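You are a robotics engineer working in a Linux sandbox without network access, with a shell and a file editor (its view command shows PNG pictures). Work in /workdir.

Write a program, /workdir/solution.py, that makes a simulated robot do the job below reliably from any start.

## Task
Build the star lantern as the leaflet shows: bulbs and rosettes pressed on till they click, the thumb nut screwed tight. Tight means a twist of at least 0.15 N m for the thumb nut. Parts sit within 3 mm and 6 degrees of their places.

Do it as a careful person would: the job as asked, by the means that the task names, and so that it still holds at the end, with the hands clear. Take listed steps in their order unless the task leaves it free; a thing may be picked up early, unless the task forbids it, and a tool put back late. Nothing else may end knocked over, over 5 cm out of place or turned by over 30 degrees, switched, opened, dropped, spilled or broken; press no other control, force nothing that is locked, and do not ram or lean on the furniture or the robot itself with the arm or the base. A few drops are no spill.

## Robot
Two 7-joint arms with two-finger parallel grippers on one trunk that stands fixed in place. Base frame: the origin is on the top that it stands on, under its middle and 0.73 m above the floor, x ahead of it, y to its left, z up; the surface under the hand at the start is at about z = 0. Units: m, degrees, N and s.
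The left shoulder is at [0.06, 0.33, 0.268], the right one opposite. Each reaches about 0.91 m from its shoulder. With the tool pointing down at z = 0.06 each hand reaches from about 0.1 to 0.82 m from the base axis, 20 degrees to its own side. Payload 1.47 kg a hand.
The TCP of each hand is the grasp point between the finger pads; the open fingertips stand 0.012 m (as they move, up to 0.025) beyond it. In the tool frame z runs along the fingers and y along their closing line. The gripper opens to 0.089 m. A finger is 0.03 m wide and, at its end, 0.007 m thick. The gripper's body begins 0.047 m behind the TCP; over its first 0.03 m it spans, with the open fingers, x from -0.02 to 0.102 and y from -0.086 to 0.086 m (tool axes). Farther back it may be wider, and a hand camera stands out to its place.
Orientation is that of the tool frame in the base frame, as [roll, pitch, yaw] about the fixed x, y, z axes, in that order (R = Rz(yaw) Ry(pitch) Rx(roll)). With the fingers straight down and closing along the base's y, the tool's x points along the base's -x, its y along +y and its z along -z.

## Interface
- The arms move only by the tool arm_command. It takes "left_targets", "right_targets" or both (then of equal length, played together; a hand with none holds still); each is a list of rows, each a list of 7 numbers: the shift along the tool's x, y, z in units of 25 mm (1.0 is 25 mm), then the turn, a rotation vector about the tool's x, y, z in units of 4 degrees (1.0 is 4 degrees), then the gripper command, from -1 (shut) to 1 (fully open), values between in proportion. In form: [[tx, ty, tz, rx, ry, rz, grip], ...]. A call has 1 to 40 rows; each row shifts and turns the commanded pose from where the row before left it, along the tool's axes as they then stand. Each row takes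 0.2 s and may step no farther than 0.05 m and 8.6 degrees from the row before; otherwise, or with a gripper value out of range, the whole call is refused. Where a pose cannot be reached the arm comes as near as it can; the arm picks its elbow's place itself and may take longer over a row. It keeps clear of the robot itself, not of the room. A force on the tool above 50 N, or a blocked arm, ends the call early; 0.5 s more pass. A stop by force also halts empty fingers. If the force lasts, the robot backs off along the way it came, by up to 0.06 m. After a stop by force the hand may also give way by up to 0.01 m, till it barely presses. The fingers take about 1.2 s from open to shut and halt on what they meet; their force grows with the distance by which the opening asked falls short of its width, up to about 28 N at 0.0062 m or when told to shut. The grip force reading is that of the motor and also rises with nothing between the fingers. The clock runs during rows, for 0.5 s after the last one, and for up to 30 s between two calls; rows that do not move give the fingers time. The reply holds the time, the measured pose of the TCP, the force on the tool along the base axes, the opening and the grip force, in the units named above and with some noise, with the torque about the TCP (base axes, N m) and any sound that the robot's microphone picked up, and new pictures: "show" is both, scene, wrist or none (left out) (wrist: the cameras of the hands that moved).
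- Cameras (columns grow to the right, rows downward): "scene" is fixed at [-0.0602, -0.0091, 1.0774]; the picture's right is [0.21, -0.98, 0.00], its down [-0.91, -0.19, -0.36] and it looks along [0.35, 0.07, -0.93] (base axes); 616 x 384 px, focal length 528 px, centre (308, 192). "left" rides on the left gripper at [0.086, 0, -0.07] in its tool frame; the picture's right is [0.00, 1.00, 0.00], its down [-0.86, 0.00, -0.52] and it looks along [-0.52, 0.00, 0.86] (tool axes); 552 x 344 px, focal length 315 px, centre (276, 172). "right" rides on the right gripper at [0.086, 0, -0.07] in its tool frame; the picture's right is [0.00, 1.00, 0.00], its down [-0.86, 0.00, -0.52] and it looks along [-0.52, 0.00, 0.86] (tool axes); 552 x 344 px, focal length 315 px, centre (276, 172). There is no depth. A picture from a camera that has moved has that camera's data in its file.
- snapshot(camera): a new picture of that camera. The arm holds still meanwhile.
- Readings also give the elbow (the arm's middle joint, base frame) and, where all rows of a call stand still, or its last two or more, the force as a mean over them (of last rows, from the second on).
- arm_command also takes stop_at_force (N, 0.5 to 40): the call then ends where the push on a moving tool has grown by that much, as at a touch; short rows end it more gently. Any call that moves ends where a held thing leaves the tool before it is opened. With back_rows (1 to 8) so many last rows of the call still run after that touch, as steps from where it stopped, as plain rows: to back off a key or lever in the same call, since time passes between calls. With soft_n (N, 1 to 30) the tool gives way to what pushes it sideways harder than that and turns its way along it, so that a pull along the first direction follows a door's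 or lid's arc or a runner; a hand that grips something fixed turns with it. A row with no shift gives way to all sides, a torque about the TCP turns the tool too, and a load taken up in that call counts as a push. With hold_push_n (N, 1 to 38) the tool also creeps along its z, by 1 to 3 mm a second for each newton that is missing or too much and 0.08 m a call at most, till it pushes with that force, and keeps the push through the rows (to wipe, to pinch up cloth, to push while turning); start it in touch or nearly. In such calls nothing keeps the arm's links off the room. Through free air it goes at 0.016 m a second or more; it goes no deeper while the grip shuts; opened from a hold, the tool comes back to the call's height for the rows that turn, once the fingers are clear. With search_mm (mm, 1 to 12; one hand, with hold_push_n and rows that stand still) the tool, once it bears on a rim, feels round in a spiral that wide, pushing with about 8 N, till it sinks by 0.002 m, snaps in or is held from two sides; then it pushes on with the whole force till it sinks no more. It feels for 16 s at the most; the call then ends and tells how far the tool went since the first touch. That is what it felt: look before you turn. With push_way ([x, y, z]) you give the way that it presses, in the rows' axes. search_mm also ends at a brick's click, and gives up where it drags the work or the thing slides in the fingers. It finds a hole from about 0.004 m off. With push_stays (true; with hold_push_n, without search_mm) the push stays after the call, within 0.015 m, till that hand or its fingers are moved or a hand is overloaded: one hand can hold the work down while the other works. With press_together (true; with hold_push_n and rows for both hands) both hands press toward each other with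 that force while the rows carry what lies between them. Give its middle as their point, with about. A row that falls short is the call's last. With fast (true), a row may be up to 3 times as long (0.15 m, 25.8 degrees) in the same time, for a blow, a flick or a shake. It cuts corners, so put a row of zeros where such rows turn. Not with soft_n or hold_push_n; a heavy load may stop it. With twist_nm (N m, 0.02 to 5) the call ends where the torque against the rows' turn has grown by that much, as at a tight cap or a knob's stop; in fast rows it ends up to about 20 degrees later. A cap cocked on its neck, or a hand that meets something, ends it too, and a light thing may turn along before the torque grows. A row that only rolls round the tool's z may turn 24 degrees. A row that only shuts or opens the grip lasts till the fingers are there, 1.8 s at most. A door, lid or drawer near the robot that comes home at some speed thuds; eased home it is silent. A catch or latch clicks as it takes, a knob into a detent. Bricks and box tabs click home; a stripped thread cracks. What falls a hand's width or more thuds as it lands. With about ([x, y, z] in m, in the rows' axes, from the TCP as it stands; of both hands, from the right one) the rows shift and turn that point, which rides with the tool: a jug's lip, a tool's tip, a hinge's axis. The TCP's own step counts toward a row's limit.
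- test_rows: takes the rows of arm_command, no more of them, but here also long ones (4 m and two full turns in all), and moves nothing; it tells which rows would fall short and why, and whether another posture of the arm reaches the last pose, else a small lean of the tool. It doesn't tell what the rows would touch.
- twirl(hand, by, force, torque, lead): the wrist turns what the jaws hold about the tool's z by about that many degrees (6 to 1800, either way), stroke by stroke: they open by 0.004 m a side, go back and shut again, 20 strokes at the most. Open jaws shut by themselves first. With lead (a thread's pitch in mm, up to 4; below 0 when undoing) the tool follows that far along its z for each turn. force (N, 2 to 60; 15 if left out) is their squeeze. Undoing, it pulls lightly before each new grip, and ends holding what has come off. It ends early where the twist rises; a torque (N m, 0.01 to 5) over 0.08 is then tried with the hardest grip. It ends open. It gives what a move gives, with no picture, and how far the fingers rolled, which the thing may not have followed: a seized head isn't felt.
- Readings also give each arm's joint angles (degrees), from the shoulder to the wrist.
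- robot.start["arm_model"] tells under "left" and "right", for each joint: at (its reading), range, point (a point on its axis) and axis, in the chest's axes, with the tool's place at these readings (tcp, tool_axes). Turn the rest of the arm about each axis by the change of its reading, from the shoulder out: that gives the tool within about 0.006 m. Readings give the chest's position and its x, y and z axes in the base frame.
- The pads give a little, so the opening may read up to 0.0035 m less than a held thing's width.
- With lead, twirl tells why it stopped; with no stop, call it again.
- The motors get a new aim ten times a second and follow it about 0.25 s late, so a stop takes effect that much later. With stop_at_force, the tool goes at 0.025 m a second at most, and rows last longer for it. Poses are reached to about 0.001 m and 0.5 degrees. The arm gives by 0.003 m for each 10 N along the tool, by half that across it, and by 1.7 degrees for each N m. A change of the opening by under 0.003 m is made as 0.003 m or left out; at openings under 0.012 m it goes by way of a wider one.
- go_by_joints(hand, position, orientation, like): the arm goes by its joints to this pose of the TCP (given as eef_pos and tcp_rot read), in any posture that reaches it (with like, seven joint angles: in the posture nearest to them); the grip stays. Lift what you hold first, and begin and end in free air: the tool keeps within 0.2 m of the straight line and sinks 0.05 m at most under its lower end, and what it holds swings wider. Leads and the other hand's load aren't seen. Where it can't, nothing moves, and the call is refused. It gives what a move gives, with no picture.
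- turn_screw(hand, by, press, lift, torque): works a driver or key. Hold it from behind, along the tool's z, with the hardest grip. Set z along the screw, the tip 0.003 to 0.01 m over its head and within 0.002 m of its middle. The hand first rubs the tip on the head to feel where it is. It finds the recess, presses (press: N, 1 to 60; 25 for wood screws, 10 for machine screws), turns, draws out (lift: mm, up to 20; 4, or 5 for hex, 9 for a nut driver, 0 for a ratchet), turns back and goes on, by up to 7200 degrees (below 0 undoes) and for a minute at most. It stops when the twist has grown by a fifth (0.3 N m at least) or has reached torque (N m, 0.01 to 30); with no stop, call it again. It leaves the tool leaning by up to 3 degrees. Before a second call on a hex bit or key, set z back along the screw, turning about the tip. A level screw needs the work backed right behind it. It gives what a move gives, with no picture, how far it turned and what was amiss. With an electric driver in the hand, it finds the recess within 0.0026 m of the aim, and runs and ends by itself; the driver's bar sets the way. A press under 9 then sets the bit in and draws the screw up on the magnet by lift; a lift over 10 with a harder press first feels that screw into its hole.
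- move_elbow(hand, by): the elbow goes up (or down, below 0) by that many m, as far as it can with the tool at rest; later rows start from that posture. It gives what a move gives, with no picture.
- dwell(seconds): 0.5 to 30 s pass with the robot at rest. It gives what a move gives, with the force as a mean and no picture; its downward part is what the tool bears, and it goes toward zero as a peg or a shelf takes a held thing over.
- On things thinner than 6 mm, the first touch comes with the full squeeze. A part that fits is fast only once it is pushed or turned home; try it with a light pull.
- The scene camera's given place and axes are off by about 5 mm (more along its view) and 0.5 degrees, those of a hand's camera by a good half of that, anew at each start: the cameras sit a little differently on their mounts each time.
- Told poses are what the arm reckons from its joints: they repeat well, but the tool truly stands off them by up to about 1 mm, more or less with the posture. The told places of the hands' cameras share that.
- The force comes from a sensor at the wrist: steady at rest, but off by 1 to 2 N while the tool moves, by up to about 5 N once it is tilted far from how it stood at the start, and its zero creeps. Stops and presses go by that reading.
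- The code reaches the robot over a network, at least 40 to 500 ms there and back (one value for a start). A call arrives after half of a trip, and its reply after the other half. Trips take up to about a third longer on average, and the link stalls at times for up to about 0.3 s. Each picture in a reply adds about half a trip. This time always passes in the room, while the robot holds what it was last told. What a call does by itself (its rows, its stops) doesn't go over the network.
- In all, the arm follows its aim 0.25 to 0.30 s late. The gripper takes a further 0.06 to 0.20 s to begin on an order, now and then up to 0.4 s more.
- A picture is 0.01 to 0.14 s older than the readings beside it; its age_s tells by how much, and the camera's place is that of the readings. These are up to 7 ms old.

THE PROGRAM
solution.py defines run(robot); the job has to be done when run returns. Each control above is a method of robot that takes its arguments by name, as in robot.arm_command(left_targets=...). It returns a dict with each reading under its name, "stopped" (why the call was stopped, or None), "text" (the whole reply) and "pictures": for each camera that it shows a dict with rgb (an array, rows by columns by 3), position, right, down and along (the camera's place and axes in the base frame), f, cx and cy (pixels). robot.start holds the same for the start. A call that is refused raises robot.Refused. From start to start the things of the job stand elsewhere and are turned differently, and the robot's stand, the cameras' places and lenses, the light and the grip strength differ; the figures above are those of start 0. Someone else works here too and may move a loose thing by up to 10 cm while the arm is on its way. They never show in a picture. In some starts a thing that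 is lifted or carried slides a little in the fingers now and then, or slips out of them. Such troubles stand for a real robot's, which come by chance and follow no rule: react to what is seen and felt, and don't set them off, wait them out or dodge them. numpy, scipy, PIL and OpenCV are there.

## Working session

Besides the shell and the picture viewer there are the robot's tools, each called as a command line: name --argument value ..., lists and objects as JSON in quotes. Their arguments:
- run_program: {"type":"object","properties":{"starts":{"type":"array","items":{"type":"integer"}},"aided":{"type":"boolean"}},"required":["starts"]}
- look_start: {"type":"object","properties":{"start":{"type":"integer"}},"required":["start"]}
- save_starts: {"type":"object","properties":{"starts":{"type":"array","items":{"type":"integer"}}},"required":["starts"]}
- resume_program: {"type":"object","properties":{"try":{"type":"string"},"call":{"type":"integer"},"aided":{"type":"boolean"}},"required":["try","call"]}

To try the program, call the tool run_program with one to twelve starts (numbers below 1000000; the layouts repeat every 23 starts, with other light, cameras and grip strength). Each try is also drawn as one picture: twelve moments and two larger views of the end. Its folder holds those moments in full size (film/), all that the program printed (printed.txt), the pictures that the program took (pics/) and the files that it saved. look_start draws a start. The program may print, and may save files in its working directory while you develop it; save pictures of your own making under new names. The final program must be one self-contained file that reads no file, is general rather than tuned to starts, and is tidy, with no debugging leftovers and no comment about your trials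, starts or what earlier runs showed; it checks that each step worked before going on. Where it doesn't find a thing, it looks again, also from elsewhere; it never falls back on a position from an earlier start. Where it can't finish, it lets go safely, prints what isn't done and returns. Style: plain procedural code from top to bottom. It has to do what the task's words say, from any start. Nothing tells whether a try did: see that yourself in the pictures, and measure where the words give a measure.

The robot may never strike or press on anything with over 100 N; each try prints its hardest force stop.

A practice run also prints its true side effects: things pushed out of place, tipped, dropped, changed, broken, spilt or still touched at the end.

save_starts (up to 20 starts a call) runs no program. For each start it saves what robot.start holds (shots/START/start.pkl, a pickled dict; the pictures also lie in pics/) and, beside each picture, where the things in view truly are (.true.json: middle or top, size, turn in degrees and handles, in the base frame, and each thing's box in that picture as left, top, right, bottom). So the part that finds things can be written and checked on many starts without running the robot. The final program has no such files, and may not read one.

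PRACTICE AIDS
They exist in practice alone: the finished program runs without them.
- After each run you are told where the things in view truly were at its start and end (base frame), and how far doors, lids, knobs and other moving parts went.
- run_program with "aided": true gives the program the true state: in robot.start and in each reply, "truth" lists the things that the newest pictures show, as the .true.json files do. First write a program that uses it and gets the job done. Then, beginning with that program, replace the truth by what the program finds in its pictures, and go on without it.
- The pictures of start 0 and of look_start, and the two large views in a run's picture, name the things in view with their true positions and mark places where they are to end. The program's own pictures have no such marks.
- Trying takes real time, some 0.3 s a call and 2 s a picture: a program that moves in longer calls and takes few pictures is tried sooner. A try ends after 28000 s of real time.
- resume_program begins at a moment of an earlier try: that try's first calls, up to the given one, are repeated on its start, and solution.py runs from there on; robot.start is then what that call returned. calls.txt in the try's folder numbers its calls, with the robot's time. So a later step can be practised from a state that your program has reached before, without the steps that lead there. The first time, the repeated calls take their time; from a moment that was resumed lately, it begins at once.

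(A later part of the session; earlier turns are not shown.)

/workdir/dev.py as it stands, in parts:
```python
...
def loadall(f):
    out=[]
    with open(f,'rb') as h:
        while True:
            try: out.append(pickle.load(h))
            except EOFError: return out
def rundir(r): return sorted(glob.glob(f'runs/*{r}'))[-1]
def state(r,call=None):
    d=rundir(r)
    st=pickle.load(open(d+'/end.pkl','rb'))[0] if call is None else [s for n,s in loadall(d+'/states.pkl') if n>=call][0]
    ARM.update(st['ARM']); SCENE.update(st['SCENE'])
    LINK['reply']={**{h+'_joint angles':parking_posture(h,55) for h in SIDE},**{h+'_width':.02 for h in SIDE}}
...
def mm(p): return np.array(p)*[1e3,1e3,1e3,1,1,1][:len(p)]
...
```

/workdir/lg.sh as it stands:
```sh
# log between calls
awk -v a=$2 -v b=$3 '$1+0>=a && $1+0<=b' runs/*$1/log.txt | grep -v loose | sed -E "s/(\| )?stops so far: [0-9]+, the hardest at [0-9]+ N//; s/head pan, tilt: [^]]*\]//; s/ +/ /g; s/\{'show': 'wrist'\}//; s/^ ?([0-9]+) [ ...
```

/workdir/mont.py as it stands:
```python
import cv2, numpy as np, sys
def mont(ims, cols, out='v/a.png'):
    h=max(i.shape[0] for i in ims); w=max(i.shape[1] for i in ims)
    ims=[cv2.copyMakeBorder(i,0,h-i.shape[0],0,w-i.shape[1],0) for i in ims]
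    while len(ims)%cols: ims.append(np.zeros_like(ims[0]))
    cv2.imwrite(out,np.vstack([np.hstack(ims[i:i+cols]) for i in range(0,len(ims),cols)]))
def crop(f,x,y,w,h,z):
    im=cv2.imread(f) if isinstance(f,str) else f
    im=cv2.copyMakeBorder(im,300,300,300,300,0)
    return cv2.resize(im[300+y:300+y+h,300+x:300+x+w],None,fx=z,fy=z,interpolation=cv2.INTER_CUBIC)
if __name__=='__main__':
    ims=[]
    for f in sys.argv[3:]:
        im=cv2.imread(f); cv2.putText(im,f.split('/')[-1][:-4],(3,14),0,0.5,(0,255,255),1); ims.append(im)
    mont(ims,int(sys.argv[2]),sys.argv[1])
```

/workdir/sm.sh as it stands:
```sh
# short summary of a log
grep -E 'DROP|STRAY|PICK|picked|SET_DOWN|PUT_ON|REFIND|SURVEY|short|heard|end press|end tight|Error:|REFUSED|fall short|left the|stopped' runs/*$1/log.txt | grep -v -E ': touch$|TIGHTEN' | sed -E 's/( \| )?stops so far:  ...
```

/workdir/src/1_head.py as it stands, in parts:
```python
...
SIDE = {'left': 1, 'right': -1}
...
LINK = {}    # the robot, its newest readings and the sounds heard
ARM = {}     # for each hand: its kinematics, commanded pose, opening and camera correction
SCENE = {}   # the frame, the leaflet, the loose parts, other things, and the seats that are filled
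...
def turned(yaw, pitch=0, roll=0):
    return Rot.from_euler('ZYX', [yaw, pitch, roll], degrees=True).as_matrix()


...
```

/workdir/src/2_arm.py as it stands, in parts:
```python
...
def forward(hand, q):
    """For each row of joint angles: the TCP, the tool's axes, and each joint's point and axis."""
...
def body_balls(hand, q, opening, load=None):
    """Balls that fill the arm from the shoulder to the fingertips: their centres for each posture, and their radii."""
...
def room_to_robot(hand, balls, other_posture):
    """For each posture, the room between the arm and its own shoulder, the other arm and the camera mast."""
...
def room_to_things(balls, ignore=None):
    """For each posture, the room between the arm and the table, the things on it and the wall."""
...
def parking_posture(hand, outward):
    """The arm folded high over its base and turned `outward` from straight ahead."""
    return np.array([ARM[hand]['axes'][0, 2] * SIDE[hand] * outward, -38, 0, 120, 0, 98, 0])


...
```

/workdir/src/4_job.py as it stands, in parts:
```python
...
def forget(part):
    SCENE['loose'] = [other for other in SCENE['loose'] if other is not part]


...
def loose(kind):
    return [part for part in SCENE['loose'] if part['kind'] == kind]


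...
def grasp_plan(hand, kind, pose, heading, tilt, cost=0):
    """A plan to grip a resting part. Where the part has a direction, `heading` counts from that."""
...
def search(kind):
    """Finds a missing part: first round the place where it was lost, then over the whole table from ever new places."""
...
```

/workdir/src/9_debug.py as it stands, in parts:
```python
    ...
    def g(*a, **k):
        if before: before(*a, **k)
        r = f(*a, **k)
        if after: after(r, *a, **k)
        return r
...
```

```bash
cd /workdir && bash lg.sh 027_start42 590 665
```

```text
590 r [ 334.6 -107.1 36.2] F [-0.2, -0.4, -0.7] w 36.7 {'stop_at_force': 8} 
590 short 2.8 [-0.1 -0.3]
591 r [ 334.2 -107.4 34.5] F [0.1, 0.4, 3.3] w 36.7 
592 r [ 334.1 -107.4 33.2] F [0.6, 0.3, 9.2] w 36.7 heard: snap
593 r [ 334.2 -107.3 33.2] F [2.2, 0.2, 1.4] w 36.7 
594 r [ 333.9 -108.3 32.4] F [-0.3, -0.2, -0.5] w 44.0 
595 r [ 333. -107.9 139.1] F [0.0, -0.5, -0.6] w 44.0 
595 end put_on None
595 INSPECT rosette
595 ranked 144 -> 130 [('r', 0.06, None, None)]
596 r [ 333. -107.9 138.9] F [-0.2, -0.4, -0.7] w 14.5 
597 . go_by r [281.5 -3.6 162.6] F [-0.2, -0.5, -0.5] w 14.0 [ 63 -11 3 143 -29 48 100] 
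599 r [281.8 -4.1 162.6] F [-0.1, -0.4, -0.5] w 14.0  
599 view 122 right
599 fit frame [122] [336.7 -19.6 0.1 376.5 0. 0. ] moved [-0.3 -0.8 -0. 0. 0. 0. ] share 0.98
599 shows rosette 122 True 0.82 2364
599 shows rosette 122 True 0.82 1946
599 shows rosette 122 True 0.76 1361
599 shows rosette 122 True 0.79 2305
599 shows rosette 122 True 0.76 682
599 end inspect None
599 PICK centre disc [ -6.8 -239.2 -0. 0. 0. 0. ]
599 ranked 80 -> 58 [('r', 2.39, 0, None)]
599 ranked 336 -> 12 [('r', 6.27, 135, -35)]
600 r [281.8 -4. 162.5] F [-0.2, -0.5, -0.5] w 65.3 
601 . go_by r [ 8.7 -181.8 139.8] F [-0.3, -0.4, -0.4] w 65.3 [ 91 -27 2 158 11 82 13] 
602 test_rows right hand would fall short: row 2, 3 (row 2: the arm would meet the robot's body; short by 0.02 m and 0.0 degrees; no clear posture reaches the last pose from here; it does wi
603 . go_by r [ 8.7 -181.9 139.7] F [-0.1, -0.5, -0.2] w 65.3 [ 100 -27 -7 158 8 82 -164] 
604 test_rows right hand would fall short: row 2, 3 (row 2: the arm would meet the robot's body; short by 0.02 m and 0.0 degrees; no clear posture reaches the last pose from here; it does wi
605 l [211.5 547.4 408.9] F [0.8, 0.4, 0.0] w 65.5 
606 . go_by r [ 211.5 -547.6 409.6] F [-0.2, -0.2, -0.7] w 65.3 [-55 -38 0 120 0 98 0] 
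607 . go_by l [ 47. -145.8 139.7] F [0.4, 0.3, -0.3] w 65.5 (array([ 78, -2, 9, 145, 107, 26, -131]), 'LIKE', array([ 87., -2., 0., 145., 106., 26., -131.])) 
608 test_rows left hand would fall short: row 2, 3 (row 2: the arm would meet the robot's body; short by 0.019 m and 0.0 degrees; no clear posture reaches the last pose from here)
609 . go_by l [211.1 547.1 408.9] F [0.5, 0.4, -0.1] w 65.5 [-55 -38 0 120 0 98 0] 
610 . go_by l [ 80.4 -87.6 139.6] F [0.4, 0.2, -0.1] w 65.5 [ 70 -9 2 158 111 46 -147] 
611 test_rows left hand would fall short: row 2, 3 (row 2: the arm would meet the robot's body; short by 0.01 m and 0.0 degrees; no clear posture reaches the last pose from here; it does wit
612 . go_by l [ 69.1 -162.9 139.9] F [0.5, 0.3, -0.2] w 65.5 [ 71 4 5 138 83 41 -127] 
613 test_rows left hand would fall short: row 2, 3 (row 2: the arm would meet the robot's body; short by 0.033 m and 0.0 degrees; no clear posture reaches the last pose from here)
614 . go_by l [ 116.9 -115.3 140. ] F [0.6, 0.2, -0.2] w 65.5 [ 62 4 -2 144 86 59 -143] 
615 test_rows left hand would fall short: row 2, 3 (row 2: the arm would meet the robot's body; short by 0.023 m and 0.0 degrees; no clear posture reaches the last pose from here)
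615 ranked 144 -> 54 [('r', 0.47, None, None)]
616 r [ 212. -547.2 409.3] F [-0.2, -0.2, -0.4] w 13.5 
617 . go_by l [211.7 547.5 409.1] F [0.6, 0.2, -0.1] w 65.5 [-55 -38 0 120 0 98 0] 
618 . go_by r [ 44.3 -188.5 258.4] F [-0.1, -0.4, -0.3] w 13.5 [ 76 -52 -1 151 12 102 -149] 
620 r [ 44.2 -188.5 258.3] F [-0.1, -0.4, -0.2] w 13.5  
620 view 123 right
620 picked None FAILED
620 PICK centre disc [ -4.9 -236.6 -0. 0. 0. 0. ]
620 ranked 80 -> 58 [('r', 2.43, 0, None)]
620 ranked 336 -> 12 [('r', 6.33, 135, -35)]
621 r [ 44.2 -188.5 258.3] F [-0.1, -0.4, -0.2] w 65.5 
622 . go_by r [ 27.9 -191.6 249.3] F [-0.1, -0.4, -0.1] w 65.5 [ 78 -52 10 151 11 102 -148] 
623 . go_by r [ -62.1 -221.6 139.6] F [0.0, -0.4, -0.2] w 65.5 [152 -24 -1 156 -9 82 -10] 
624 test_rows right hand would fall short: row 2, 3 (row 2: the arm would meet the robot's body; short by 0.031 m and 0.0 degrees; no clear posture reaches the last pose from here)
625 . go_by l [325.5 329.4 408.5] F [0.7, 0.4, -0.3] w 65.5 [ 0 -38 0 120 0 98 0] 
626 . go_by l [211.8 547.4 409.2] F [0.5, 0.3, -0.3] w 65.5 [-55 -38 0 120 0 98 0] 
627 . go_by r [ -64.2 -236.8 139.8] F [0.0, -0.5, -0.5] w 65.5 [150 -28 11 159 -8 82 161] 
628 test_rows right hand would fall short: row 2, 3 (row 2: the arm would meet the robot's body; short by 0.049 m and 0.0 degrees; no clear posture reaches the last pose from here)
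629 . go_by r [ -62.5 -221.2 139.5] F [-0.1, -0.4, -0.5] w 65.5 [139 -24 11 156 -5 82 166] 
630 test_rows right hand would fall short: row 2, 3 (row 2: the arm would meet the robot's body; short by 0.031 m and 0.0 degrees; no clear posture reaches the last pose from here)
631 . go_by l [325.1 329.3 409.6] F [1.6, 0.2, -0.1] w 65.5 [ 0 -38 0 120 0 98 0] 
631 ranked 144 -> 53 [('r', 0.61, None, None)]
632 r [ -62.3 -221.4 139.6] F [-0.1, -0.5, -0.4] w 13.5 
633 . go_by l [211.1 548.1 409.2] F [0.8, 0.1, -0.2] w 65.5 [-55 -38 0 120 0 98 0] 
634 . go_by r [ -77.1 -237.1 258.4] F [-0.3, -0.3, -0.5] w 13.5 [152 -44 6 147 -6 99 155] 
636 r [ -77.1 -236.9 258.1] F [-0.3, -0.1, -0.7] w 13.5  
636 view 124 right
636 picked None FAILED
636 PICK centre disc [ -4.7 -236.7 -0. 0. 0. 0. ]
636 ranked 80 -> 58 [('r', 2.51, 0, None)]
636 ranked 336 -> 12 [('r', 6.36, 135, -35)]
637 r [ -77.1 -236.9 258. ] F [-0.3, -0.2, -0.7] w 64.8 
638 . go_by r [ -47.1 -194.5 140. ] F [-0.2, -0.5, -0.4] w 64.8 [128 -20 3 153 -2 82 -4] 
640 r [ -47.1 -194.5 140.1] F [-0.3, -0.5, -0.5] w 64.8  
640 view 125 right
640 fit centre disc [125] [ -4.7 -236.7 0.2 -0.8 0. 0. ] moved [-0.3 0.5 0.2 -0.8 0. 0. ] share 0.98
640 ranked 1 -> 1 [('r', 1.79, 135, -35)]
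641 r [ -5.9 -236. 56.8] F [-0.1, -0.5, -0.4] w 64.8 
642 r [ -5.7 -236.3 56.8] F [-0.2, -0.4, -0.6] w 64.8  
642 view 126 right
642 fit centre disc [125, 126] [ -4.9 -236.6 0.4 0.2 0. 0. ] moved [-0.2 0.1 0.2 0.9 0. 0. ] share 0.95
643 r [ -5.5 -235.7 29.9] F [-0.2, -0.6, -0.5] w 64.8 {'stop_at_force': 4} 
644 r [ -5.7 -235.8 30. ] F [-0.2, -0.5, -0.4] w 53.2 
645 r [ -5.8 -235.4 42.8] F [-0.2, -0.4, -0.8] w 53.2 right hand out of reach, approached as far as the arm can: row 2 (row 2: the arm would meet the robot's body; short by 0.013 m and 0.0 d
646 r [ -46.4 -195.4 140. ] F [-0.2, -0.5, -0.6] w 53.2 
646 picked right [16. 0. 24.9]
646 SET_DOWN right
646 ranked 80 -> 58 [('r', 2.47, 0, None)]
646 ranked 384 -> 158 [('r', 0.12, 120, 0)]
646 ranked 384 -> 203 [('r', 1.13, None, None)]
647 . go_by l [309.2 420.7 409.2] F [0.4, 0.2, -0.2] w 65.5 [-20 -38 0 120 0 98 0] 
648 . go_by l [211.1 547.4 408.5] F [0.7, 0.1, -0.4] w 65.5 [-55 -38 0 120 0 98 0] 
648 ranked 384 -> 158 [('r', 0.12, 120, 0)]
648 ranked 384 -> 203 [('r', 1.13, None, None)]
649 . go_by l [308.7 420.3 408.4] F [0.6, 0.4, -0.1] w 65.5 [-19 -38 0 120 0 98 0] 
650 . go_by l [211.5 547.6 408.6] F [0.4, 0.4, -0.3] w 65.5 [-55 -38 0 120 0 98 0] 
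650 ranked 384 -> 158 [('r', 0.12, 120, 0)]
650 ranked 384 -> 203 [('r', 1.13, None, None)]
651 . go_by l [309.4 420.6 408.8] F [0.3, 0.4, -0.4] w 65.5 [-19 -38 0 120 0 98 1] 
652 . go_by l [211.6 547.7 409.6] F [0.5, 0.1, -0.2] w 65.5 [-55 -38 0 120 0 98 0] 
652 SET_DOWN right
652 ranked 80 -> 58 [('r', 2.47, 0, None)]
652 ranked 384 -> 158 [('r', 0.12, 120, 0)]
652 ranked 384 -> 203 [('r', 1.13, None, None)]
653 . go_by l [309.2 420.4 408.9] F [0.4, 0.3, -0.5] w 65.5 [-19 -38 0 120 0 98 0] 
654 . go_by l [211.6 547.8 409.4] F [0.6, 0.2, -0.5] w 65.5 [-55 -38 0 120 0 98 0] 
654 ranked 384 -> 158 [('r', 0.12, 120, 0)]
654 ranked 384 -> 203 [('r', 1.13, None, None)]
655 . go_by l [309. 419.9 409.2] F [0.3, 0.2, -0.7] w 65.5 [-19 -38 0 120 0 98 0] 
656 . go_by l [211.5 547.8 408.6] F [0.5, 0.3, -0.5] w 65.5 [-55 -38 0 120 0 98 0] 
656 ranked 384 -> 158 [('r', 0.12, 120, 0)]
656 ranked 384 -> 203 [('r', 1.13, None, None)]
657 . go_by l [309.4 420.8 408.4] F [0.6, 0.1, -0.5] w 65.5 [-19 -38 0 120 0 98 0] 
658 . go_by l [211.6 547.7 408.8] F [0.3, 0.2, -0.4] w 65.5 [-55 -38 0 120 0 98 0] 
659 r [ -46.3 -195.5 29.4] F [-0.2, -0.5, -0.6] w 53.2 {'stop_at_force': 3} stopped in row 25 (right hand): touch
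660 r [ -46.3 -195.5 29.4] F [-0.1, -0.4, -0.6] w 60.5 
661 r [ -46. -195.3 140.8] F [-0.2, -0.1, -0.8] w 60.5 
```

```bash
cd /workdir && ls runs | tail -14; ls runs/027_start42; cat > t60.py <<'EOF'
from dev import *
state('027_start42')
print(ARM['right']['load'])
st=loadall(rundir('027_start42')+'/states.pkl')
print([n for n,s in st])
state('027_start42',636)
hand='right'
pose=SCENE['loose'][0]['pose']
for p in SCENE['loose']: print(p['kind'],mm(p['pose']))
print(mm(SCENE['frame']), mm(SCENE['leaflet']), SCENE['table'])
pose=loose('centre disc')[0]['pose']
plan=grasp_plan(hand,'centre disc',pose,135,-35)
p,R=plan['poses'][-1]
ARM[hand]['load']=dict(plan,kind='centre disc',width=.053,at=(pose[:3]-p)@R,axes=R.T@turned(*pose[3:]))
forget(loose('centre disc')[0])
now=np.array([128,-20,3,153,-2,82,-4.])
q=np.array([20,10,0,120,0,60,0.])
first, last = (np.array([end[0], -20, 0, 112, 0, 88, end[6]]) for end in (now, q))
arches = [[(now + q) / 2 * (1 - lift) + (first + last) / 2 * lift, q] for lift in (0.25, 0.5, 1)]
raised = np.array([0, -10, 0, 0, 0, 0, 0])
for route in ([q], *arches, [last, q], [first, q], [first, last, q], [now + raised, first, last, q + raised, q]):
    way = np.vstack([np.linspace(a, b, 20) for a, b in zip([now] + route, route)])
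    balls = body_balls(hand, way, .053, ARM[hand]['load'])
    a=room_to_things(balls); g=LINK['gaps']; w=LINK['which']; b=room_to_robot(hand, balls, parking_posture('left',55))
    height = forward(hand, way)[0][:, 2]
    print(np.round(1000*a[[0,-1]]),round(1000*a.min()),a.argmin(),np.round(1000*g[a.argmin()]),w[a.argmin()],'|',np.round(1000*b[[0,-1]]),round(1000*b.min()),b.argmin(),'h',np.round(1000*height[[0,-1]]),round(1000*height.min()))
EOF
python3 t60.py
```

```text
026_start3
026_start6
026_start7
027_start40
027_start41
027_start42
027_start43
027_start44
027_start45
027_start46
027_start47
027_start48
027_start50
027_start51
calls.txt
end.pkl
film
film.png
log.txt
pics
printed.txt
solution.py
states.pkl
views0.pkl
views1.pkl
views2.pkl
{'hand': 'right', 'width': 0.0532, 'opening': 0.065, 'cost': np.float64(0.0), 'heading': 135, 'tilt': -35, 'pose': array([-0. , -0.2,  0. ,  0.2,  0. ,  0. ]), 'poses': [(array([-0. , -0.2,  0.1]), array([[-0.6,  0.7,  0.4],
       [ 0.6,  0.7, -0.4],
       [-0.6,  0. , -0.8]])), (array([-0. , -0.2,  0.1]), array([[-0.6,  0.7,  0.4],
       [ 0.6,  0.7, -0.4],
       [-0.6,  0. , -0.8]])), (array([-0. , -0.2,  0. ]), array([[-0.6,  0.7,  0.4],
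       [ 0.6,  0.7, -0.4],
       [-0.6,  0. , -0.8]]))], 'kind': 'centre disc', 'at': array([0., 0., 0.]), 'axes': array([[-0.6,  0.6, -0.6],
       [ 0.7,  0.7,  0. ],
       [ 0.4, -0.4, -0.8]])}
[75, 91, 124, 141, 174, 192, 224, 242, 274, 290, 329, 350, 374, 395, 412, 433, 458, 482, 505, 529, 553, 573, 599, 620, 636]
thumb nut [ 381.1 -268.2    0.     0.     0.     0. ]
centre disc [  -4.7 -236.7   -0.     0.     0.     0. ]
[336.7 -19.6   0.1 376.5   0.    0. ] [493.1 -42.2   0.   -3.8   0.    0. ] [(np.float32(0.4151066), np.float32(0.34718183)), (np.float32(0.4147309), np.float32(0.34735006)), (np.float32(0.41367528), np.float32(0.34756023)), (np.float32(0.29630518), np.float32(0.34568655)), (np.float32(0.06), np.float32(0.33)), (np.float32(-0.004890544), np.float32(-0.2365534)), (np.float32(0.06), np.float32(-0.33)), (np.float32(0.29135925), np.float32(-0.42749247)), (np.float32(0.4408211), np.float32(-0.3727827)), (np.float32(0.49314734), np.float32(-0.04219622))]
[ 64. -10.] -10 19 [ 70. 105. -10.  53. 199. 103.] 19 | [ 44. 174.] -67 4 h [139. 130.] 130
[ 64. -10.] -10 39 [ 70. 105. -10.  53. 199. 103.] 19 | [ 44. 174.] -58 7 h [139. 130.] 130
[ 64. -10.] -10 39 [ 70. 105. -10.  53. 199. 103.] 19 | [ 44. 174.] -74 7 h [139. 130.] 130
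[ 64. -10.] -10 39 [ 70. 105. -10.  53. 199. 103.] 19 | [ 44. 174.] -61 6 h [139. 130.] 130
[ 64. -10.] -10 39 [ 70. 105. -10.  53. 199. 103.] 19 | [ 44. 174.] -58 3 h [139. 130.] 130
[ 64. -10.] -10 39 [ 70. 105. -10.  53. 199. 103.] 19 | [ 44. 174.] -62 22 h [139. 130.] 130
[ 64. -10.] -10 59 [ 70. 105. -10.  53. 199. 103.] 19 | [ 44. 174.] -60 22 h [139. 130.] 130
[ 64. -10.] -10 99 [ 70. 105. -10.  53. 199. 103.] 19 | [ 44. 174.] -60 42 h [139. 130.] 130
```

look_start --start 42

```text
time: 0.0
left_eef_pos: [0.4563, 0.4606, 0.3308]
left_tcp_rot: [180.0, 0.1, -179.9]
left_contact_force: [0.0, 0.0, 0.0]
left_moment: [0.0, 0.0, 0.0]
left_width: 0.0887
left_grasp_force: 0.0
left_joint angles: [-39.3, -12.9, 18.6, 112.9, 4.1, 79.2, 158.2]
left_elbow: [0.058, 0.306, 0.5651]
right_eef_pos: [0.4629, 0.0054, 0.2554]
right_tcp_rot: [180.0, 0.0, 180.0]
right_contact_force: [0.0, 0.0, 0.0]
right_moment: [0.0, 0.0, 0.0]
right_width: 0.0887
right_grasp_force: 0.0
right_joint angles: [26.6, 9.7, 14.3, 100.8, -2.6, 69.7, -138.4]
right_elbow: [0.143, -0.2741, 0.548]
chest position: [-0.0004, 0.0001, 0.268]
chest axes: [[1.0, 0.0002, 0.0], [-0.0002, 1.0, 0.0], [0.0, 0.0, 1.0]]
pictures: runs/028_start42/pics/000_scene.png, runs/028_start42/pics/000_right.png, runs/028_start42/pics/000_left.png
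```

View /workdir/runs/027_start42/film.png

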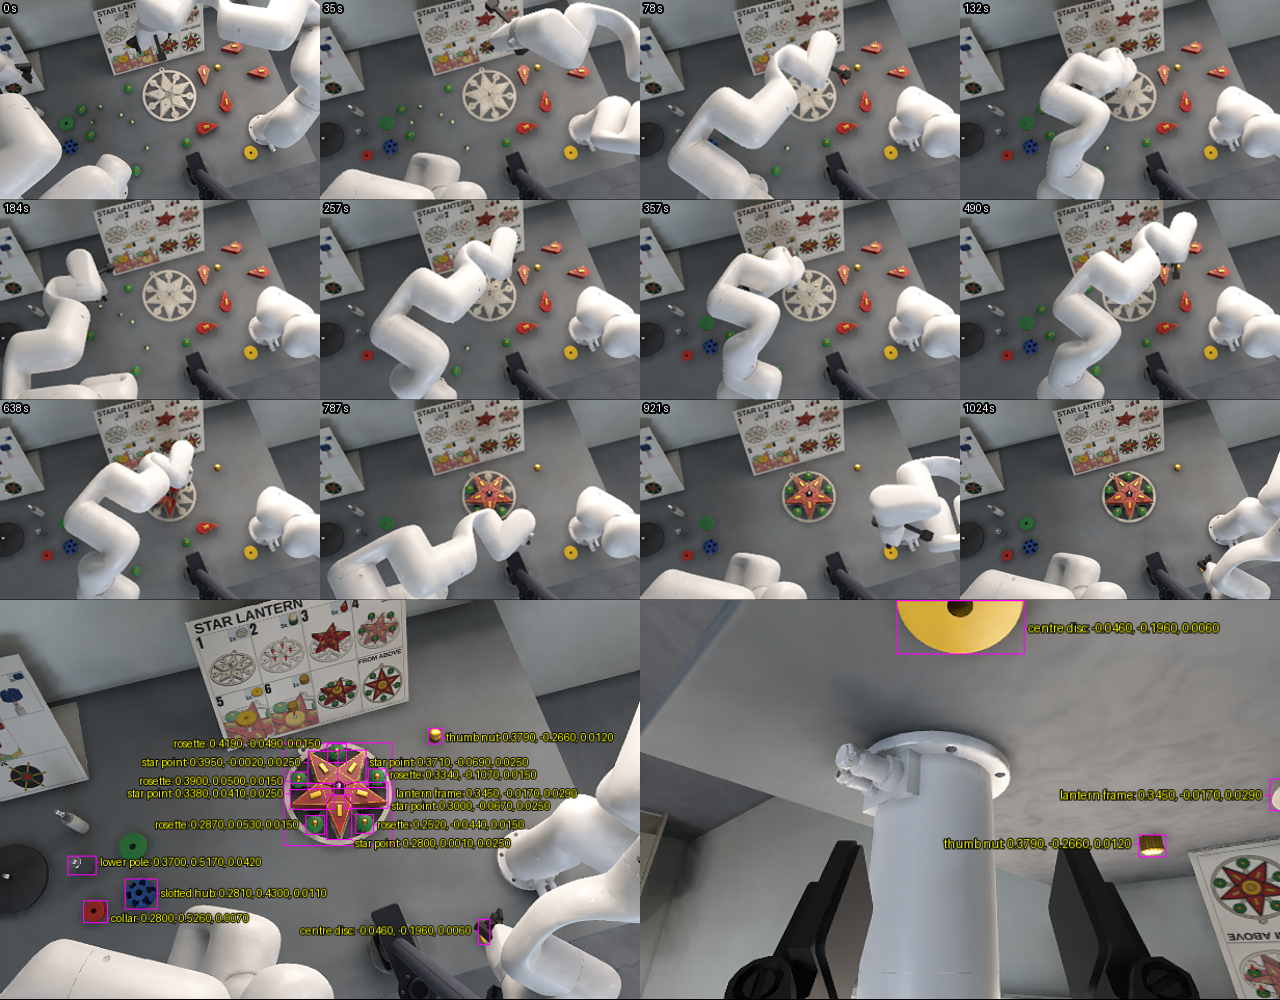

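```bash
cd /workdir; cat ex10.py
```

```text
IDS=[[0.3705, 0.5494, 0.3452, 0.3858, 0.0665, 0.3206], [0.4643, 0.2646, 0.2406, 0.4412, -0.1398, 0.282], [0.4142, 0.3613, 0.2744, 0.4618, -0.035, 0.2475], [0.4926, 0.3432, 0.2532, 0.4566, -0.0746, 0.2737]]
def run(robot):
    globals()['build']=lambda: [rise(h,.38) for h in SIDE]
    me=int(np.argmin(np.abs(np.array(IDS)-np.r_[robot.start['left_eef_pos'],robot.start['right_eef_pos']]).sum(1)))
    _run(robot)
    out=[]
    hand,base=[('left','right'),('right','right'),('right','left'),('left','left')][me]
    c=np.r_[.06,.33*SIDE[base],0]
    for b in (-25,0,30,60,85,110):
        brg=-SIDE[base]*b
        for phi in (0,30,60,90,135,180,-135,-90,-60,-30):
            tilts=[t for t in (0,-10,-20,-35,10,20,35,50,62) if t*np.cos(np.radians(phi))<5]
            if abs(phi)==90: tilts=[0]
            p0=c+0.2*toward(brg)
            plan=begin([dict(hand=hand,opening=0.065,cost=0,poses=[(c+.24*toward(brg)+0.2*UP,pointing(brg+phi,0))])])
            if not plan: continue
            for tilt in tilts:
                poses=[grasp_plan(hand,'centre disc',np.r_[x,0,0,0],brg+phi,tilt)['poses'][-1] for x in (p0,c+.06*toward(brg))]
                rows=[]
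                for (start, axes), (p, R) in zip([ARM[hand]['aim']] + poses, poses):
                    rows.append(np.r_[(p - start) @ axes / 0.025, Rot.from_matrix(axes.T @ R).as_rotvec(degrees=True) / 4, .46].tolist())
                t=robot.test_rows(**{hand+'_targets':rows})['text']
                out.append((hand,base,brg,phi,tilt,t,joints(OTHER[hand])))
    _pk.dump(out,open('keep.pkl','wb'))
```

```bash
cd /workdir && ls shots/0 shots/0/pics; cat > t61.py <<'EOF'
import json,glob,numpy as np
for s in range(23):
    things={}
    for f in glob.glob(f'shots/{s}/**/*.true.json',recursive=True)+glob.glob(f'shots/{s+23}/**/*.true.json',recursive=True):
        d=json.load(open(f))
        d=d if isinstance(d,list) else d.get('things',d)
        for t in d:
            p=t.get('middle') or t.get('top')
            things[(t['name'],round(p[0],2),round(p[1],2))]=p
    out=[]
    for (n,_,_),p in things.items():
        r=min(np.hypot(p[0]-.06,abs(p[1])-.33),9)
        if r<.14 or p[0]<.1: out.append('%s(%.0f,%.0f) r%.0f'%(n[:6],p[0]*1e3,p[1]*1e3,r*1e3))
    print(s,len(things),' '.join(out))
EOF
python3 t61.py
```

```text
shots/0:
pics
start.pkl

shots/0/pics:
000_left.json
000_left.png
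000_left.true.json
000_right.json
000_right.png
000_right.true.json
000_scene.json
000_scene.png
000_scene.true.jsonTraceback (most recent call last):
  File "/workdir/t61.py", line 9, in <module>
    things[(t['name'],round(p[0],2),round(p[1],2))]=p
                            ~^^^
TypeError: 'NoneType' object is not subscriptable
```

```bash
cd /workdir && bash lg.sh 027_start40 242 275 230; grep -h 'test_rows' runs/027_start4[012]/log.txt | grep -o 'it does wi.*' | sed -E 's/[0-9.]+/N/g' | sort | uniq -c | sort -rn | head -5;  grep -h 'test_rows' runs/027_start42/log.txt | head -1
```

```text
242 l [308.8 39.5 139.8] F [-0.1, 0.2, 0.0] w 0.0 
242 end press_home True
242 end put_on None
242 heading 18.5
242 PICK bulb [122.2 252.9 7. 72. 90. 0. ]
242 ranked 336 -> 23 [('r', 8.07, 90, 62)]
243 r [ 212. -547.4 408.9] F [-0.1, -0.4, -0.2] w 28.8 
244 . go_by l [212.1 547.4 408.7] F [-0.2, -0.3, 0.0] w 0.0 [-55 -38 0 120 0 98 0] 
245 . go_by r [289.9 208.2 139.4] F [0.0, -0.2, 0.1] w 28.8 [ 43 48 5 76 50 91 -130] 
246 test_rows right hand would fall short: row 2, 3 (row 2: the arm would meet the robot's body; short by 0.01 m and 0.0 degrees; no clear posture reaches the last pose from here; it does with the tool turned by [-7.0, 2.0, 13.0] 
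247 . go_by l [309.6 421. 408.5] F [-0.1, 0.2, -0.2] w 0.0 [-20 -38 0 120 0 98 0] 
248 . go_by r [227.7 228. 139.9] F [0.0, -0.3, 0.1] w 28.8 [ 52 37 5 88 46 77 -125] 
249 test_rows right hand would fall short: row 2, 3 (row 2: the arm would meet the robot's body; short by 0.017 m and 0.0 degrees; no clear posture reaches the last pose from here; it does with the tool turned by [6.0, -24.0, -16.
250 . go_by l [211.4 548. 408.3] F [0.1, -0.6, -0.1] w 0.0 [-55 -38 0 120 0 98 0] 
251 . go_by r [272.3 165.8 140. ] F [0.1, 0.0, 0.2] w 28.8 [ 41 30 5 105 60 76 -135] 
252 test_rows right hand would fall short: row 2, 3 (row 2: the arm would meet the robot's body; short by 0.004 m and 0.0 degrees; another posture of the arm reaches the last pose)
253 l [212.5 548. 408.2] F [-0.1, -0.3, 0.0] w 28.8 
254 . go_by r [ 211.7 -547.6 408.6] F [0.0, -0.5, 0.1] w 28.8 [-55 -38 0 120 0 98 0] 
255 . go_by l [180.9 243.5 139.9] F [-0.4, 0.1, 0.2] w 28.8 [ 27 -26 0 158 5 83 7] 
256 test_rows left hand would fall short: row 2, 3 (row 2: the arm would meet the robot's body; short by 0.031 m and 0.0 degrees; no clear posture reaches the last pose from here)
257 . go_by l [212. 547.7 409.3] F [-0.2, -0.1, 0.4] w 28.8 [-55 -38 0 120 0 98 0] 
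258 . go_by r [241.5 131.8 139.8] F [0.1, -0.4, 0.3] w 28.8 [ 42 16 4 128 75 64 -139] 
260 r [241.9 131.5 139.9] F [0.0, -0.4, 0.3] w 28.8  
260 view 50 right
260 fit bulb [50] [121.9 254.4 7. 71.3 90. 0. ] moved [ 0.3 1. -0. 11.3 0. 0. ] share 0.99
260 ranked 1 -> 1 [('r', 4.19, 60, 62)]
261 r [135.6 251.4 55.3] F [0.2, -0.1, 0.2] w 28.8 
262 r [135.2 251. 55.1] F [0.0, -0.1, 0.2] w 28.8  
262 view 51 right
262 fit bulb [50, 51] [121.7 254. 7.1 70.9 90. 0. ] moved [-0.2 -0.4 0.1 -0.4 0. 0. ] share 0.95
263 r [134.3 251.5 28.5] F [-0.1, -0.1, 0.1] w 28.8 {'stop_at_force': 4} 
264 r [134.3 251.6 29. ] F [-0.3, -0.4, 1.5] w 18.8 
265 r [134.6 251.1 44.5] F [-0.1, -0.2, 0.0] w 0.0 stopped in row 2 (right hand): the held thing left the tool; the commanded pose is now the measured one
266 r [240.6 130.7 140.7] F [-0.1, -0.2, 0.1] w 0.0 
267 r [240.6 131. 140.3] F [0.0, -0.1, 0.2] w 26.0 
267 picked None FAILED
267 heading 18.5
267 SEARCH bulb [0.2 0.1 0. ]
267 ranked 144 -> 118 [('l', 0.68, None, None)]
268 l [212.4 547.5 408.9] F [-0.1, 0.0, 0.3] w 14.0 
269 . go_by r [ 212.1 -547.1 408.9] F [0.0, -0.4, 0.0] w 26.0 [-55 -38 0 120 0 98 0] 
270 . go_by l [210.8 181.7 282.3] F [0.3, 0.0, 1.0] w 14.0 [ 36 -80 -1 164 8 76 -25] 
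272 l [211.2 181.6 282.2] F [0.5, -0.1, 0.6] w 14.0  
272 view 52 left
272 ranked 144 -> 118 [('l', 0.27, None, None)]
273 . go_by l [210.9 79.3 281.6] F [-0.2, -0.3, 0.7] w 14.0 [ 68 -25 3 132 -15 88 134] 
275 l [210.9 79.6 281.5] F [-0.3, -0.2, 0.3] w 14.0  
275 view 53 left
275 PICK RESCUE [126.7 282.8 15. ]
275 ranked 144 -> 18 [('r', 1.03, None, None)]
      4 it does with the tool turned by [N, -N, N] degrees about the base axes)
      3 it does with the tool turned by [N, -N, -N] degrees about the base axes)
      2 it does with the tool turned by [-N, N, N] degrees about the base axes)
      2 it does with the tool turned by [-N, -N, N] degrees about the base axes)
 602  886.1      test_rows right hand would fall short: row 2, 3 (row 2: the arm would meet the robot's body; short by 0.02 m and 0.0 degrees; no clear posture reaches the last pose from here; it does with the tool turned by [16.0, -22.0, 12.0] degrees about the base axes)
```

```bash
cd /workdir && head -c 700 shots/17/pics/000_scene.true.json; echo; grep -m2 loose runs/027_start40/log.txt | cut -c1-900; bash sm.sh 027_start40 1200
```

```text
{"time_s": 0.0, "things": [{"name": "lantern frame", "centre": [0.362, 0.028, 0.029], "size": [0.23, 0.248, 0.057], "yaw": -89.0, "tilt": 0, "foot_top_z": [0.0, 0.058], "box": [245, 132, 352, 239]}, {"name": "star point", "centre": [0.169, 0.041, 0.019], "size": [0.092, 0.053, 0.038], "yaw": -72.0, "tilt": 0, "foot_top_z": [0.0, 0.039], "box": [300, 254, 339, 287]}, {"name": "star point", "centre": [0.405, -0.168, 0.019], "size": [0.092, 0.053, 0.038], "yaw": -132.0, "tilt": 0, "foot_top_z": [0.0, 0.039], "box": [355, 120, 397, 146]}, {"name": "star point", "centre": [0.29, -0.267, 0.019], "size": [0.092, 0.053, 0.038], "yaw": 23.0, "tilt": 0, "foot_top_z": [0.0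, 0.039], "box": [422, 153, 45
  61   87.1   loose ros(289,262,y0)c2.0 ros(347,381,y0)c1.9 ros(396,294,y0)c2.0 ros(419,381,y0)c2.0 bul-(179,128,y348)c2.0 bul-(383,225,y12)c2.0 bul-(544,341,y36)c1.6 sta(181,-218,y288)c2.0 sta(282,-271,y24)c2.0 sta(410,-162,y228)c2.0 thu(516,-269,y0)c2.0 cen(530,-341,y0)c2.0 sta(168,49,y288)c1.7 bul-(171,238,y336)c2.0 bul-(121,255,y60)c2.0 sta(274,-396,y18)c1.8 ros(53,204,y0)c0.9 others [[224, 509, 38], [214, 600, 25]]
 267  416.5   loose ros(290,260,y0)c2.0 ros(352,380,y0)c2.0 ros(396,292,y0)c2.0 ros(419,381,y0)c2.0 bul-(544,341,y36)c1.6 sta(183,-218,y288)c2.0 sta(282,-271,y24)c2.0 sta(410,-162,y228)c2.0 thu(516,-269,y0)c2.0 cen(530,-341,y0)c2.0 sta(167,49,y288)c2.0 sta(274,-396,y18)c1.8 ros(53,202,y0)c2.0 others []
SURVEY 0 REFIND | 75 bul(177,125) r dn | 93 bul(240,185) r on s3.5 snap25 | 127 bul(382,225) r dn | 144 bul(240,185) r on s1.2 s1.7 snap28 | 179 bul(170,236) l dn | 196 bul(420,200) l dn | 211 bul(225,-115) l on s2.7 snap19 | 242 bul(122,252) unreach SLIP@265 FAIL 275 PICK RESCUE [126.7 282.8 15. ] lean 97 score 0.82 SURVEY 0 | 313 bul(544,341) l dn | 335 bul(285,-160) l dn | 352 bul(240,-130) l on s2.2 snap18 | 383 bul(123,279) unreach FAIL | 419 bul(123,277) unreach FAIL | 449 bul(123,278) unreach FAIL | 478 bul(123,278) unreach FAIL 515 PICK RESCUE [123.8 286.8 15. ] lean 97 score 0.72 SURVEY 0 | 552 bul(123,279) unreach FAIL | 577 bul(123,277) unreach FAIL | 606 bul(123,277) unreach FAIL | 633 bul(123,277) unreach FAIL 671 PICK RESCUE [124. 286.8 15. ] lean 100 score 0.71 SURVEY 0 | 708 bul(122,278) unreach FAIL | 739 bul(123,277) unreach FAIL | 768 bul(123,277) unreach FAIL | 795 bul(123,277) unreach FAIL 833 PICK RESCUE [123.6 286.9 15. ] lean 92 score 0.78 unreach SURVEY 0 | 878 bul(122,279) unreach FAIL | 911 bul(123,277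) unreach FAIL | 938 bul(123,277) unreach FAIL | 968 bul(122,277) unreach FAIL 1003 PICK RESCUE [123.9 286.9 15. ] lean 96 score 0.76 SURVEY 0 | 1040 bul(12
```

```bash
cd /workdir && sed -i "s/t.get('middle') or t.get('top')/t.get('centre') or t.get('top')/" t61.py && sed -i "s/r<.14 or p\[0\]<.1/r<.135 or p[0]<.08/" t61.py && python3 t61.py
```

```text
0 22 
1 17 rosett(90,230) r104
2 16 
3 17 centre(29,-222) r112 rosett(54,181) r149 plug-i(162,285) r111
4 18 plug-i(43,140) r191
5 17 centre(158,-274) r113
6 16 star p(181,-387) r134
7 19 star p(45,-131) r200 rosett(109,209) r131
8 16 rosett(105,225) r114
9 16 plug-i(172,354) r115
10 17 centre(68,-236) r94
11 16 
12 19 centre(161,-360) r105
13 18 centre(166,-376) r116
14 16 star p(28,-209) r125
15 17 centre(107,-222) r118 rosett(143,245) r119
16 17 rosett(150,275) r105 star p(179,-314) r120
17 16 rosett(53,201) r129
18 16 plug-i(66,177) r153
19 16 centre(-5,-236) r114
20 16 star p(43,-119) r212
21 16 plug-i(180,313) r121
22 16 
```

```bash
cd /workdir && cat > t62.py <<'EOF'
from dev import *
import re
rows=[]
for f in sorted(glob.glob('runs/021*/keep.pkl')):
    for hand,base,brg,phi,tilt,t,qo in pickle.load(open(f,'rb')):
        m=re.search(r'short: row ([0-9, ]+) \(row (\d): (.*?); short by ([0-9.]+) m and ([0-9.]+)',t)
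        if m: rows.append((hand,base,brg,phi,tilt,m.group(2),m.group(3),float(m.group(4))))
        else: rows.append((hand,base,brg,phi,tilt,'0',t[:30],0))
from collections import Counter
print(Counter((r[0],r[1],r[5],r[6]) for r in rows))
for same in (True,False):
  print('own base' if same else 'other base')
  for phi in (0,30,60,90,135,180,-135,-90,-60,-30):
    s=''
    for tilt in (-35,-20,-10,0,10,20,35,50,62):
        v=[round(60+1000*r[7]) for r in rows if r[3]==phi and r[4]==tilt and r[5]=='2' and 'body' in r[6] and (r[0]==r[1])==same]
        s+=' %3d:%-9s'%(tilt,'%d-%d'%(min(v),max(v)) if v else '')
    print('%4d'%phi,s)
EOF
python3 t62.py
```

```text
Counter({('left', 'left', '2', "the arm would meet the robot's body"): 110, ('right', 'right', '2', "the arm would meet the robot's body"): 101, ('right', 'right', '2', 'joint 4 at its end (1 is at the shoulder)'): 83, ('left', 'left', '2', 'joint 4 at its end (1 is at the shoulder)'): 81, ('right', 'left', '2', "the arm would meet the robot's body"): 53, ('right', 'left', '2', 'the arm would meet the other arm'): 50, ('left', 'right', '2', "the arm would meet the robot's body"): 49, ('left', 'right', '2', 'the arm would meet the other arm'): 46, ('right', 'right', '1', "the arm would meet the robot's body"): 10, ('left', 'left', '1', "the arm would meet the robot's body"): 9, ('right', 'left', '1', "the arm would meet the robot's body"): 6, ('right', 'right', '2', 'joint 4, 7 at its end (1 is at the shoulder)'): 4, ('left', 'left', '2', 'joint 4, 7 at its end (1 is at the shoulder)'): 4, ('left', 'right', '1', "the arm would meet the robot's body"): 3, ('left', 'right', '2', 'joint 1, 2 at its end (1 is at the shoulder)'): 2, ('left', 'right', '1', 'the arm is stretched'): 1, ('right', 'right', '1', 'joint 1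, 7 at its end (1 is at the shoulder)'): 1, ('right', 'right', '1', 'joint 7 at its end (1 is at the shoulder)'): 1, ('right', 'left', '1', 'the arm is stretched'): 1})
own base
   0  -35:82-94     -20:91-96     -10:140-142     0:           10:           20:           35:           50:           62:         
  30  -35:95-113    -20:99-107    -10:153-153     0:           10:           20:           35:           50:           62:         
  60  -35:111-126   -20:123-129   -10:165-165     0:188-188    10:           20:           35:           50:           62:         
  90  -35:          -20:          -10:            0:           10:           20:           35:           50:           62:         
 135  -35:          -20:          -10:            0:197-197    10:149-150    20:115-118    35:105-120    50:101-117    62:99-115   
 180  -35:          -20:          -10:            0:197-197    10:159-175    20:139-149    35:105-119    50:77-89      62:82-86    
-135  -35:          -20:          -10:            0:197-197    10:149-150    20:115-118    35:107-120    50:102-117    62:99-115   
 -90  -35:          -20:          -10:            0:           10:           20:           35:           50:           62:         
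 -60  -35:113-126   -20:123-130   -10:            0:           10:           20:           35:           50:           62:         
 -30  -35:95-113    -20:99-107    -10:146-153     0:           10:           20:           35:           50:           62:         
other base
   0  -35:88-94     -20:          -10:            0:           10:           20:           35:           50:           62:         
  30  -35:95-112    -20:102-108   -10:            0:           10:           20:           35:           50:           62:         
  60  -35:113-126   -20:123-130   -10:            0:           10:           20:           35:           50:           62:         
  90  -35:          -20:          -10:            0:           10:           20:           35:           50:           62:         
 135  -35:          -20:          -10:            0:           10:           20:113-121    35:105-121    50:101-119    62:98-111   
 180  -35:          -20:          -10:            0:174-180    10:159-165    20:140-146    35:105-111    50:85-91      62:80-88    
-135  -35:          -20:          -10:            0:           10:           20:117-121    35:105-120    50:104-117    62:102-111  
 -90  -35:          -20:          -10:            0:162-162    10:           20:           35:           50:           62:         
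 -60  -35:113-126   -20:115-133   -10:143-143     0:           10:           20:           35:           50:           62:         
 -30  -35:94-112    -20:96-114    -10:            0:           10:           20:           35:           50:           62:         
```

```bash
cd /workdir && cat >> t62.py <<'EOF'
print()
for base in SIDE:
  for phi,tilt in ((0,-35),(0,-20),(30,-35),(-30,-35),(60,-35),(-60,-35),(180,50),(180,62),(135,62),(-135,62),(180,35)):
    print(base,'%4d %3d'%(phi,tilt),' '.join('%s%d:%d'%(r[0][0],r[2],round(60+1000*r[7])) for r in sorted(rows,key=lambda r:r[2]) if r[1]==base and r[3]==phi and r[4]==tilt and r[5]=='2' and 'body' in r[6]))
EOF
python3 t62.py | tail -22
cat > t63.py <<'EOF'
import glob,re,numpy as np
seen={}
for f in sorted(glob.glob('runs/*/log.txt')):
    s=int(re.search(r'start(\d+)',f).group(1))
    for l in open(f):
        if ' loose ' in l:
            out=[]
            for k,ly,x,y,w in re.findall(r'(\w\w\w)(-?)\((-?\d+),(-?\d+),y(-?\d+)\)',l):
                x,y,w=int(x),int(y),int(w)
                if ly: x+=9*np.cos(np.radians(w)); y+=9*np.sin(np.radians(w))
                r=np.hypot(x-60,abs(y)-330)
                if k=='bul' and (r<135 or x<80) or r<110: out.append('%s(%d,%d)r%d'%(k,x,y,r))
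            seen[s%23]=(f[5:16],' '.join(out)); break
for s in sorted(seen): print(s,*seen[s])
EOF
python3 t63.py
```

```text
left    0 -35 l-85:82 r-60:88 l-60:88 r-30:94 l-30:92 l0:91 l25:92
left    0 -20 l-85:92 l-60:92 l-30:96
left   30 -35 r-85:99 l-85:101 r-60:107 l-60:107 r-30:112 l-30:111 l0:111 l25:105
left  -30 -35 r-60:94 l-60:95 r-30:104 l-30:105 l0:111 l25:113
left   60 -35 l-110:111 r-85:113 l-85:113 r-60:120 l-60:120 r-30:126 l-30:124 l0:126 l25:123
left  -60 -35 r-60:113 l-60:114 r-30:121 l-30:121 l0:126 l25:126
left  180  50 l-85:77 r-60:85 l-60:84 r-30:89 l-30:88 l0:86 l25:89
left  180  62 r-60:80 l-60:82 r-30:86 l-30:85 l0:83 l25:86
left  135  62 r-60:98 l-60:99 r-30:108 l-30:108 l0:114 l25:115
left -135  62 r-85:102 l-85:102 r-60:110 l-60:110 l-30:114 l0:114 l25:110
left  180  35 l-85:117 r-60:105 l-60:117 r-30:111 l-30:111 l0:114 l25:114
right    0 -35 r-25:94 r0:91 l30:94 r30:92 l60:89 r60:89 r85:82
right    0 -20 r30:96 r60:91 r85:91
right   30 -35 r-25:113 r0:111 l30:105 r30:105 l60:95 r60:95
right  -30 -35 r-25:107 r0:111 l30:112 r30:113 l60:108 r60:107 r85:101
right   60 -35 r-25:126 r0:126 l30:121 r30:121 l60:114 r60:114
right  -60 -35 r-25:123 r0:126 l30:126 r30:124 l60:120 r60:120 r85:113
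right  180  50 r-25:89 r0:88 l30:91 r30:89 l60:86 r60:84
right  180  62 r-25:86 r0:85 l30:88 r30:86 l60:83 r60:82
right  135  62 r-25:111 r0:115 r30:115 l60:111 r60:110 l85:104 r85:102
right -135  62 r-25:115 r0:115 l30:111 r30:110 l60:102 r60:99
right  180  35 r-25:117 r0:119 l30:111 r30:117 l60:105 r60:117 l85:105 r85:105
0 027_start46 
1 027_start47 ros(88,233)r100
2 027_start48 bul(125,261)r94
3 026_start3/ bul(162,283)r112
4 027_start50 bul(41,140)r190
5 027_start51 
6 026_start6/ bul(182,283)r130
7 026_start7/ 
8 022_start8/ 
9 024_start9/ bul(174,351)r116 bul(30,193)r139
10 022_start10 cen(70,-240)r90
11 022_start11 
12 024_start12 cen(162,-363)r107
13 026_start13 
14 022_start14 
15 026_start15 
16 025_start16 ros(151,277)r105
17 027_start40 bul(125,262)r93
18 027_start41 bul(68,178)r152
19 027_start42 
20 027_start43 
21 027_start44 bul(179,310)r121
22 027_start45 
```

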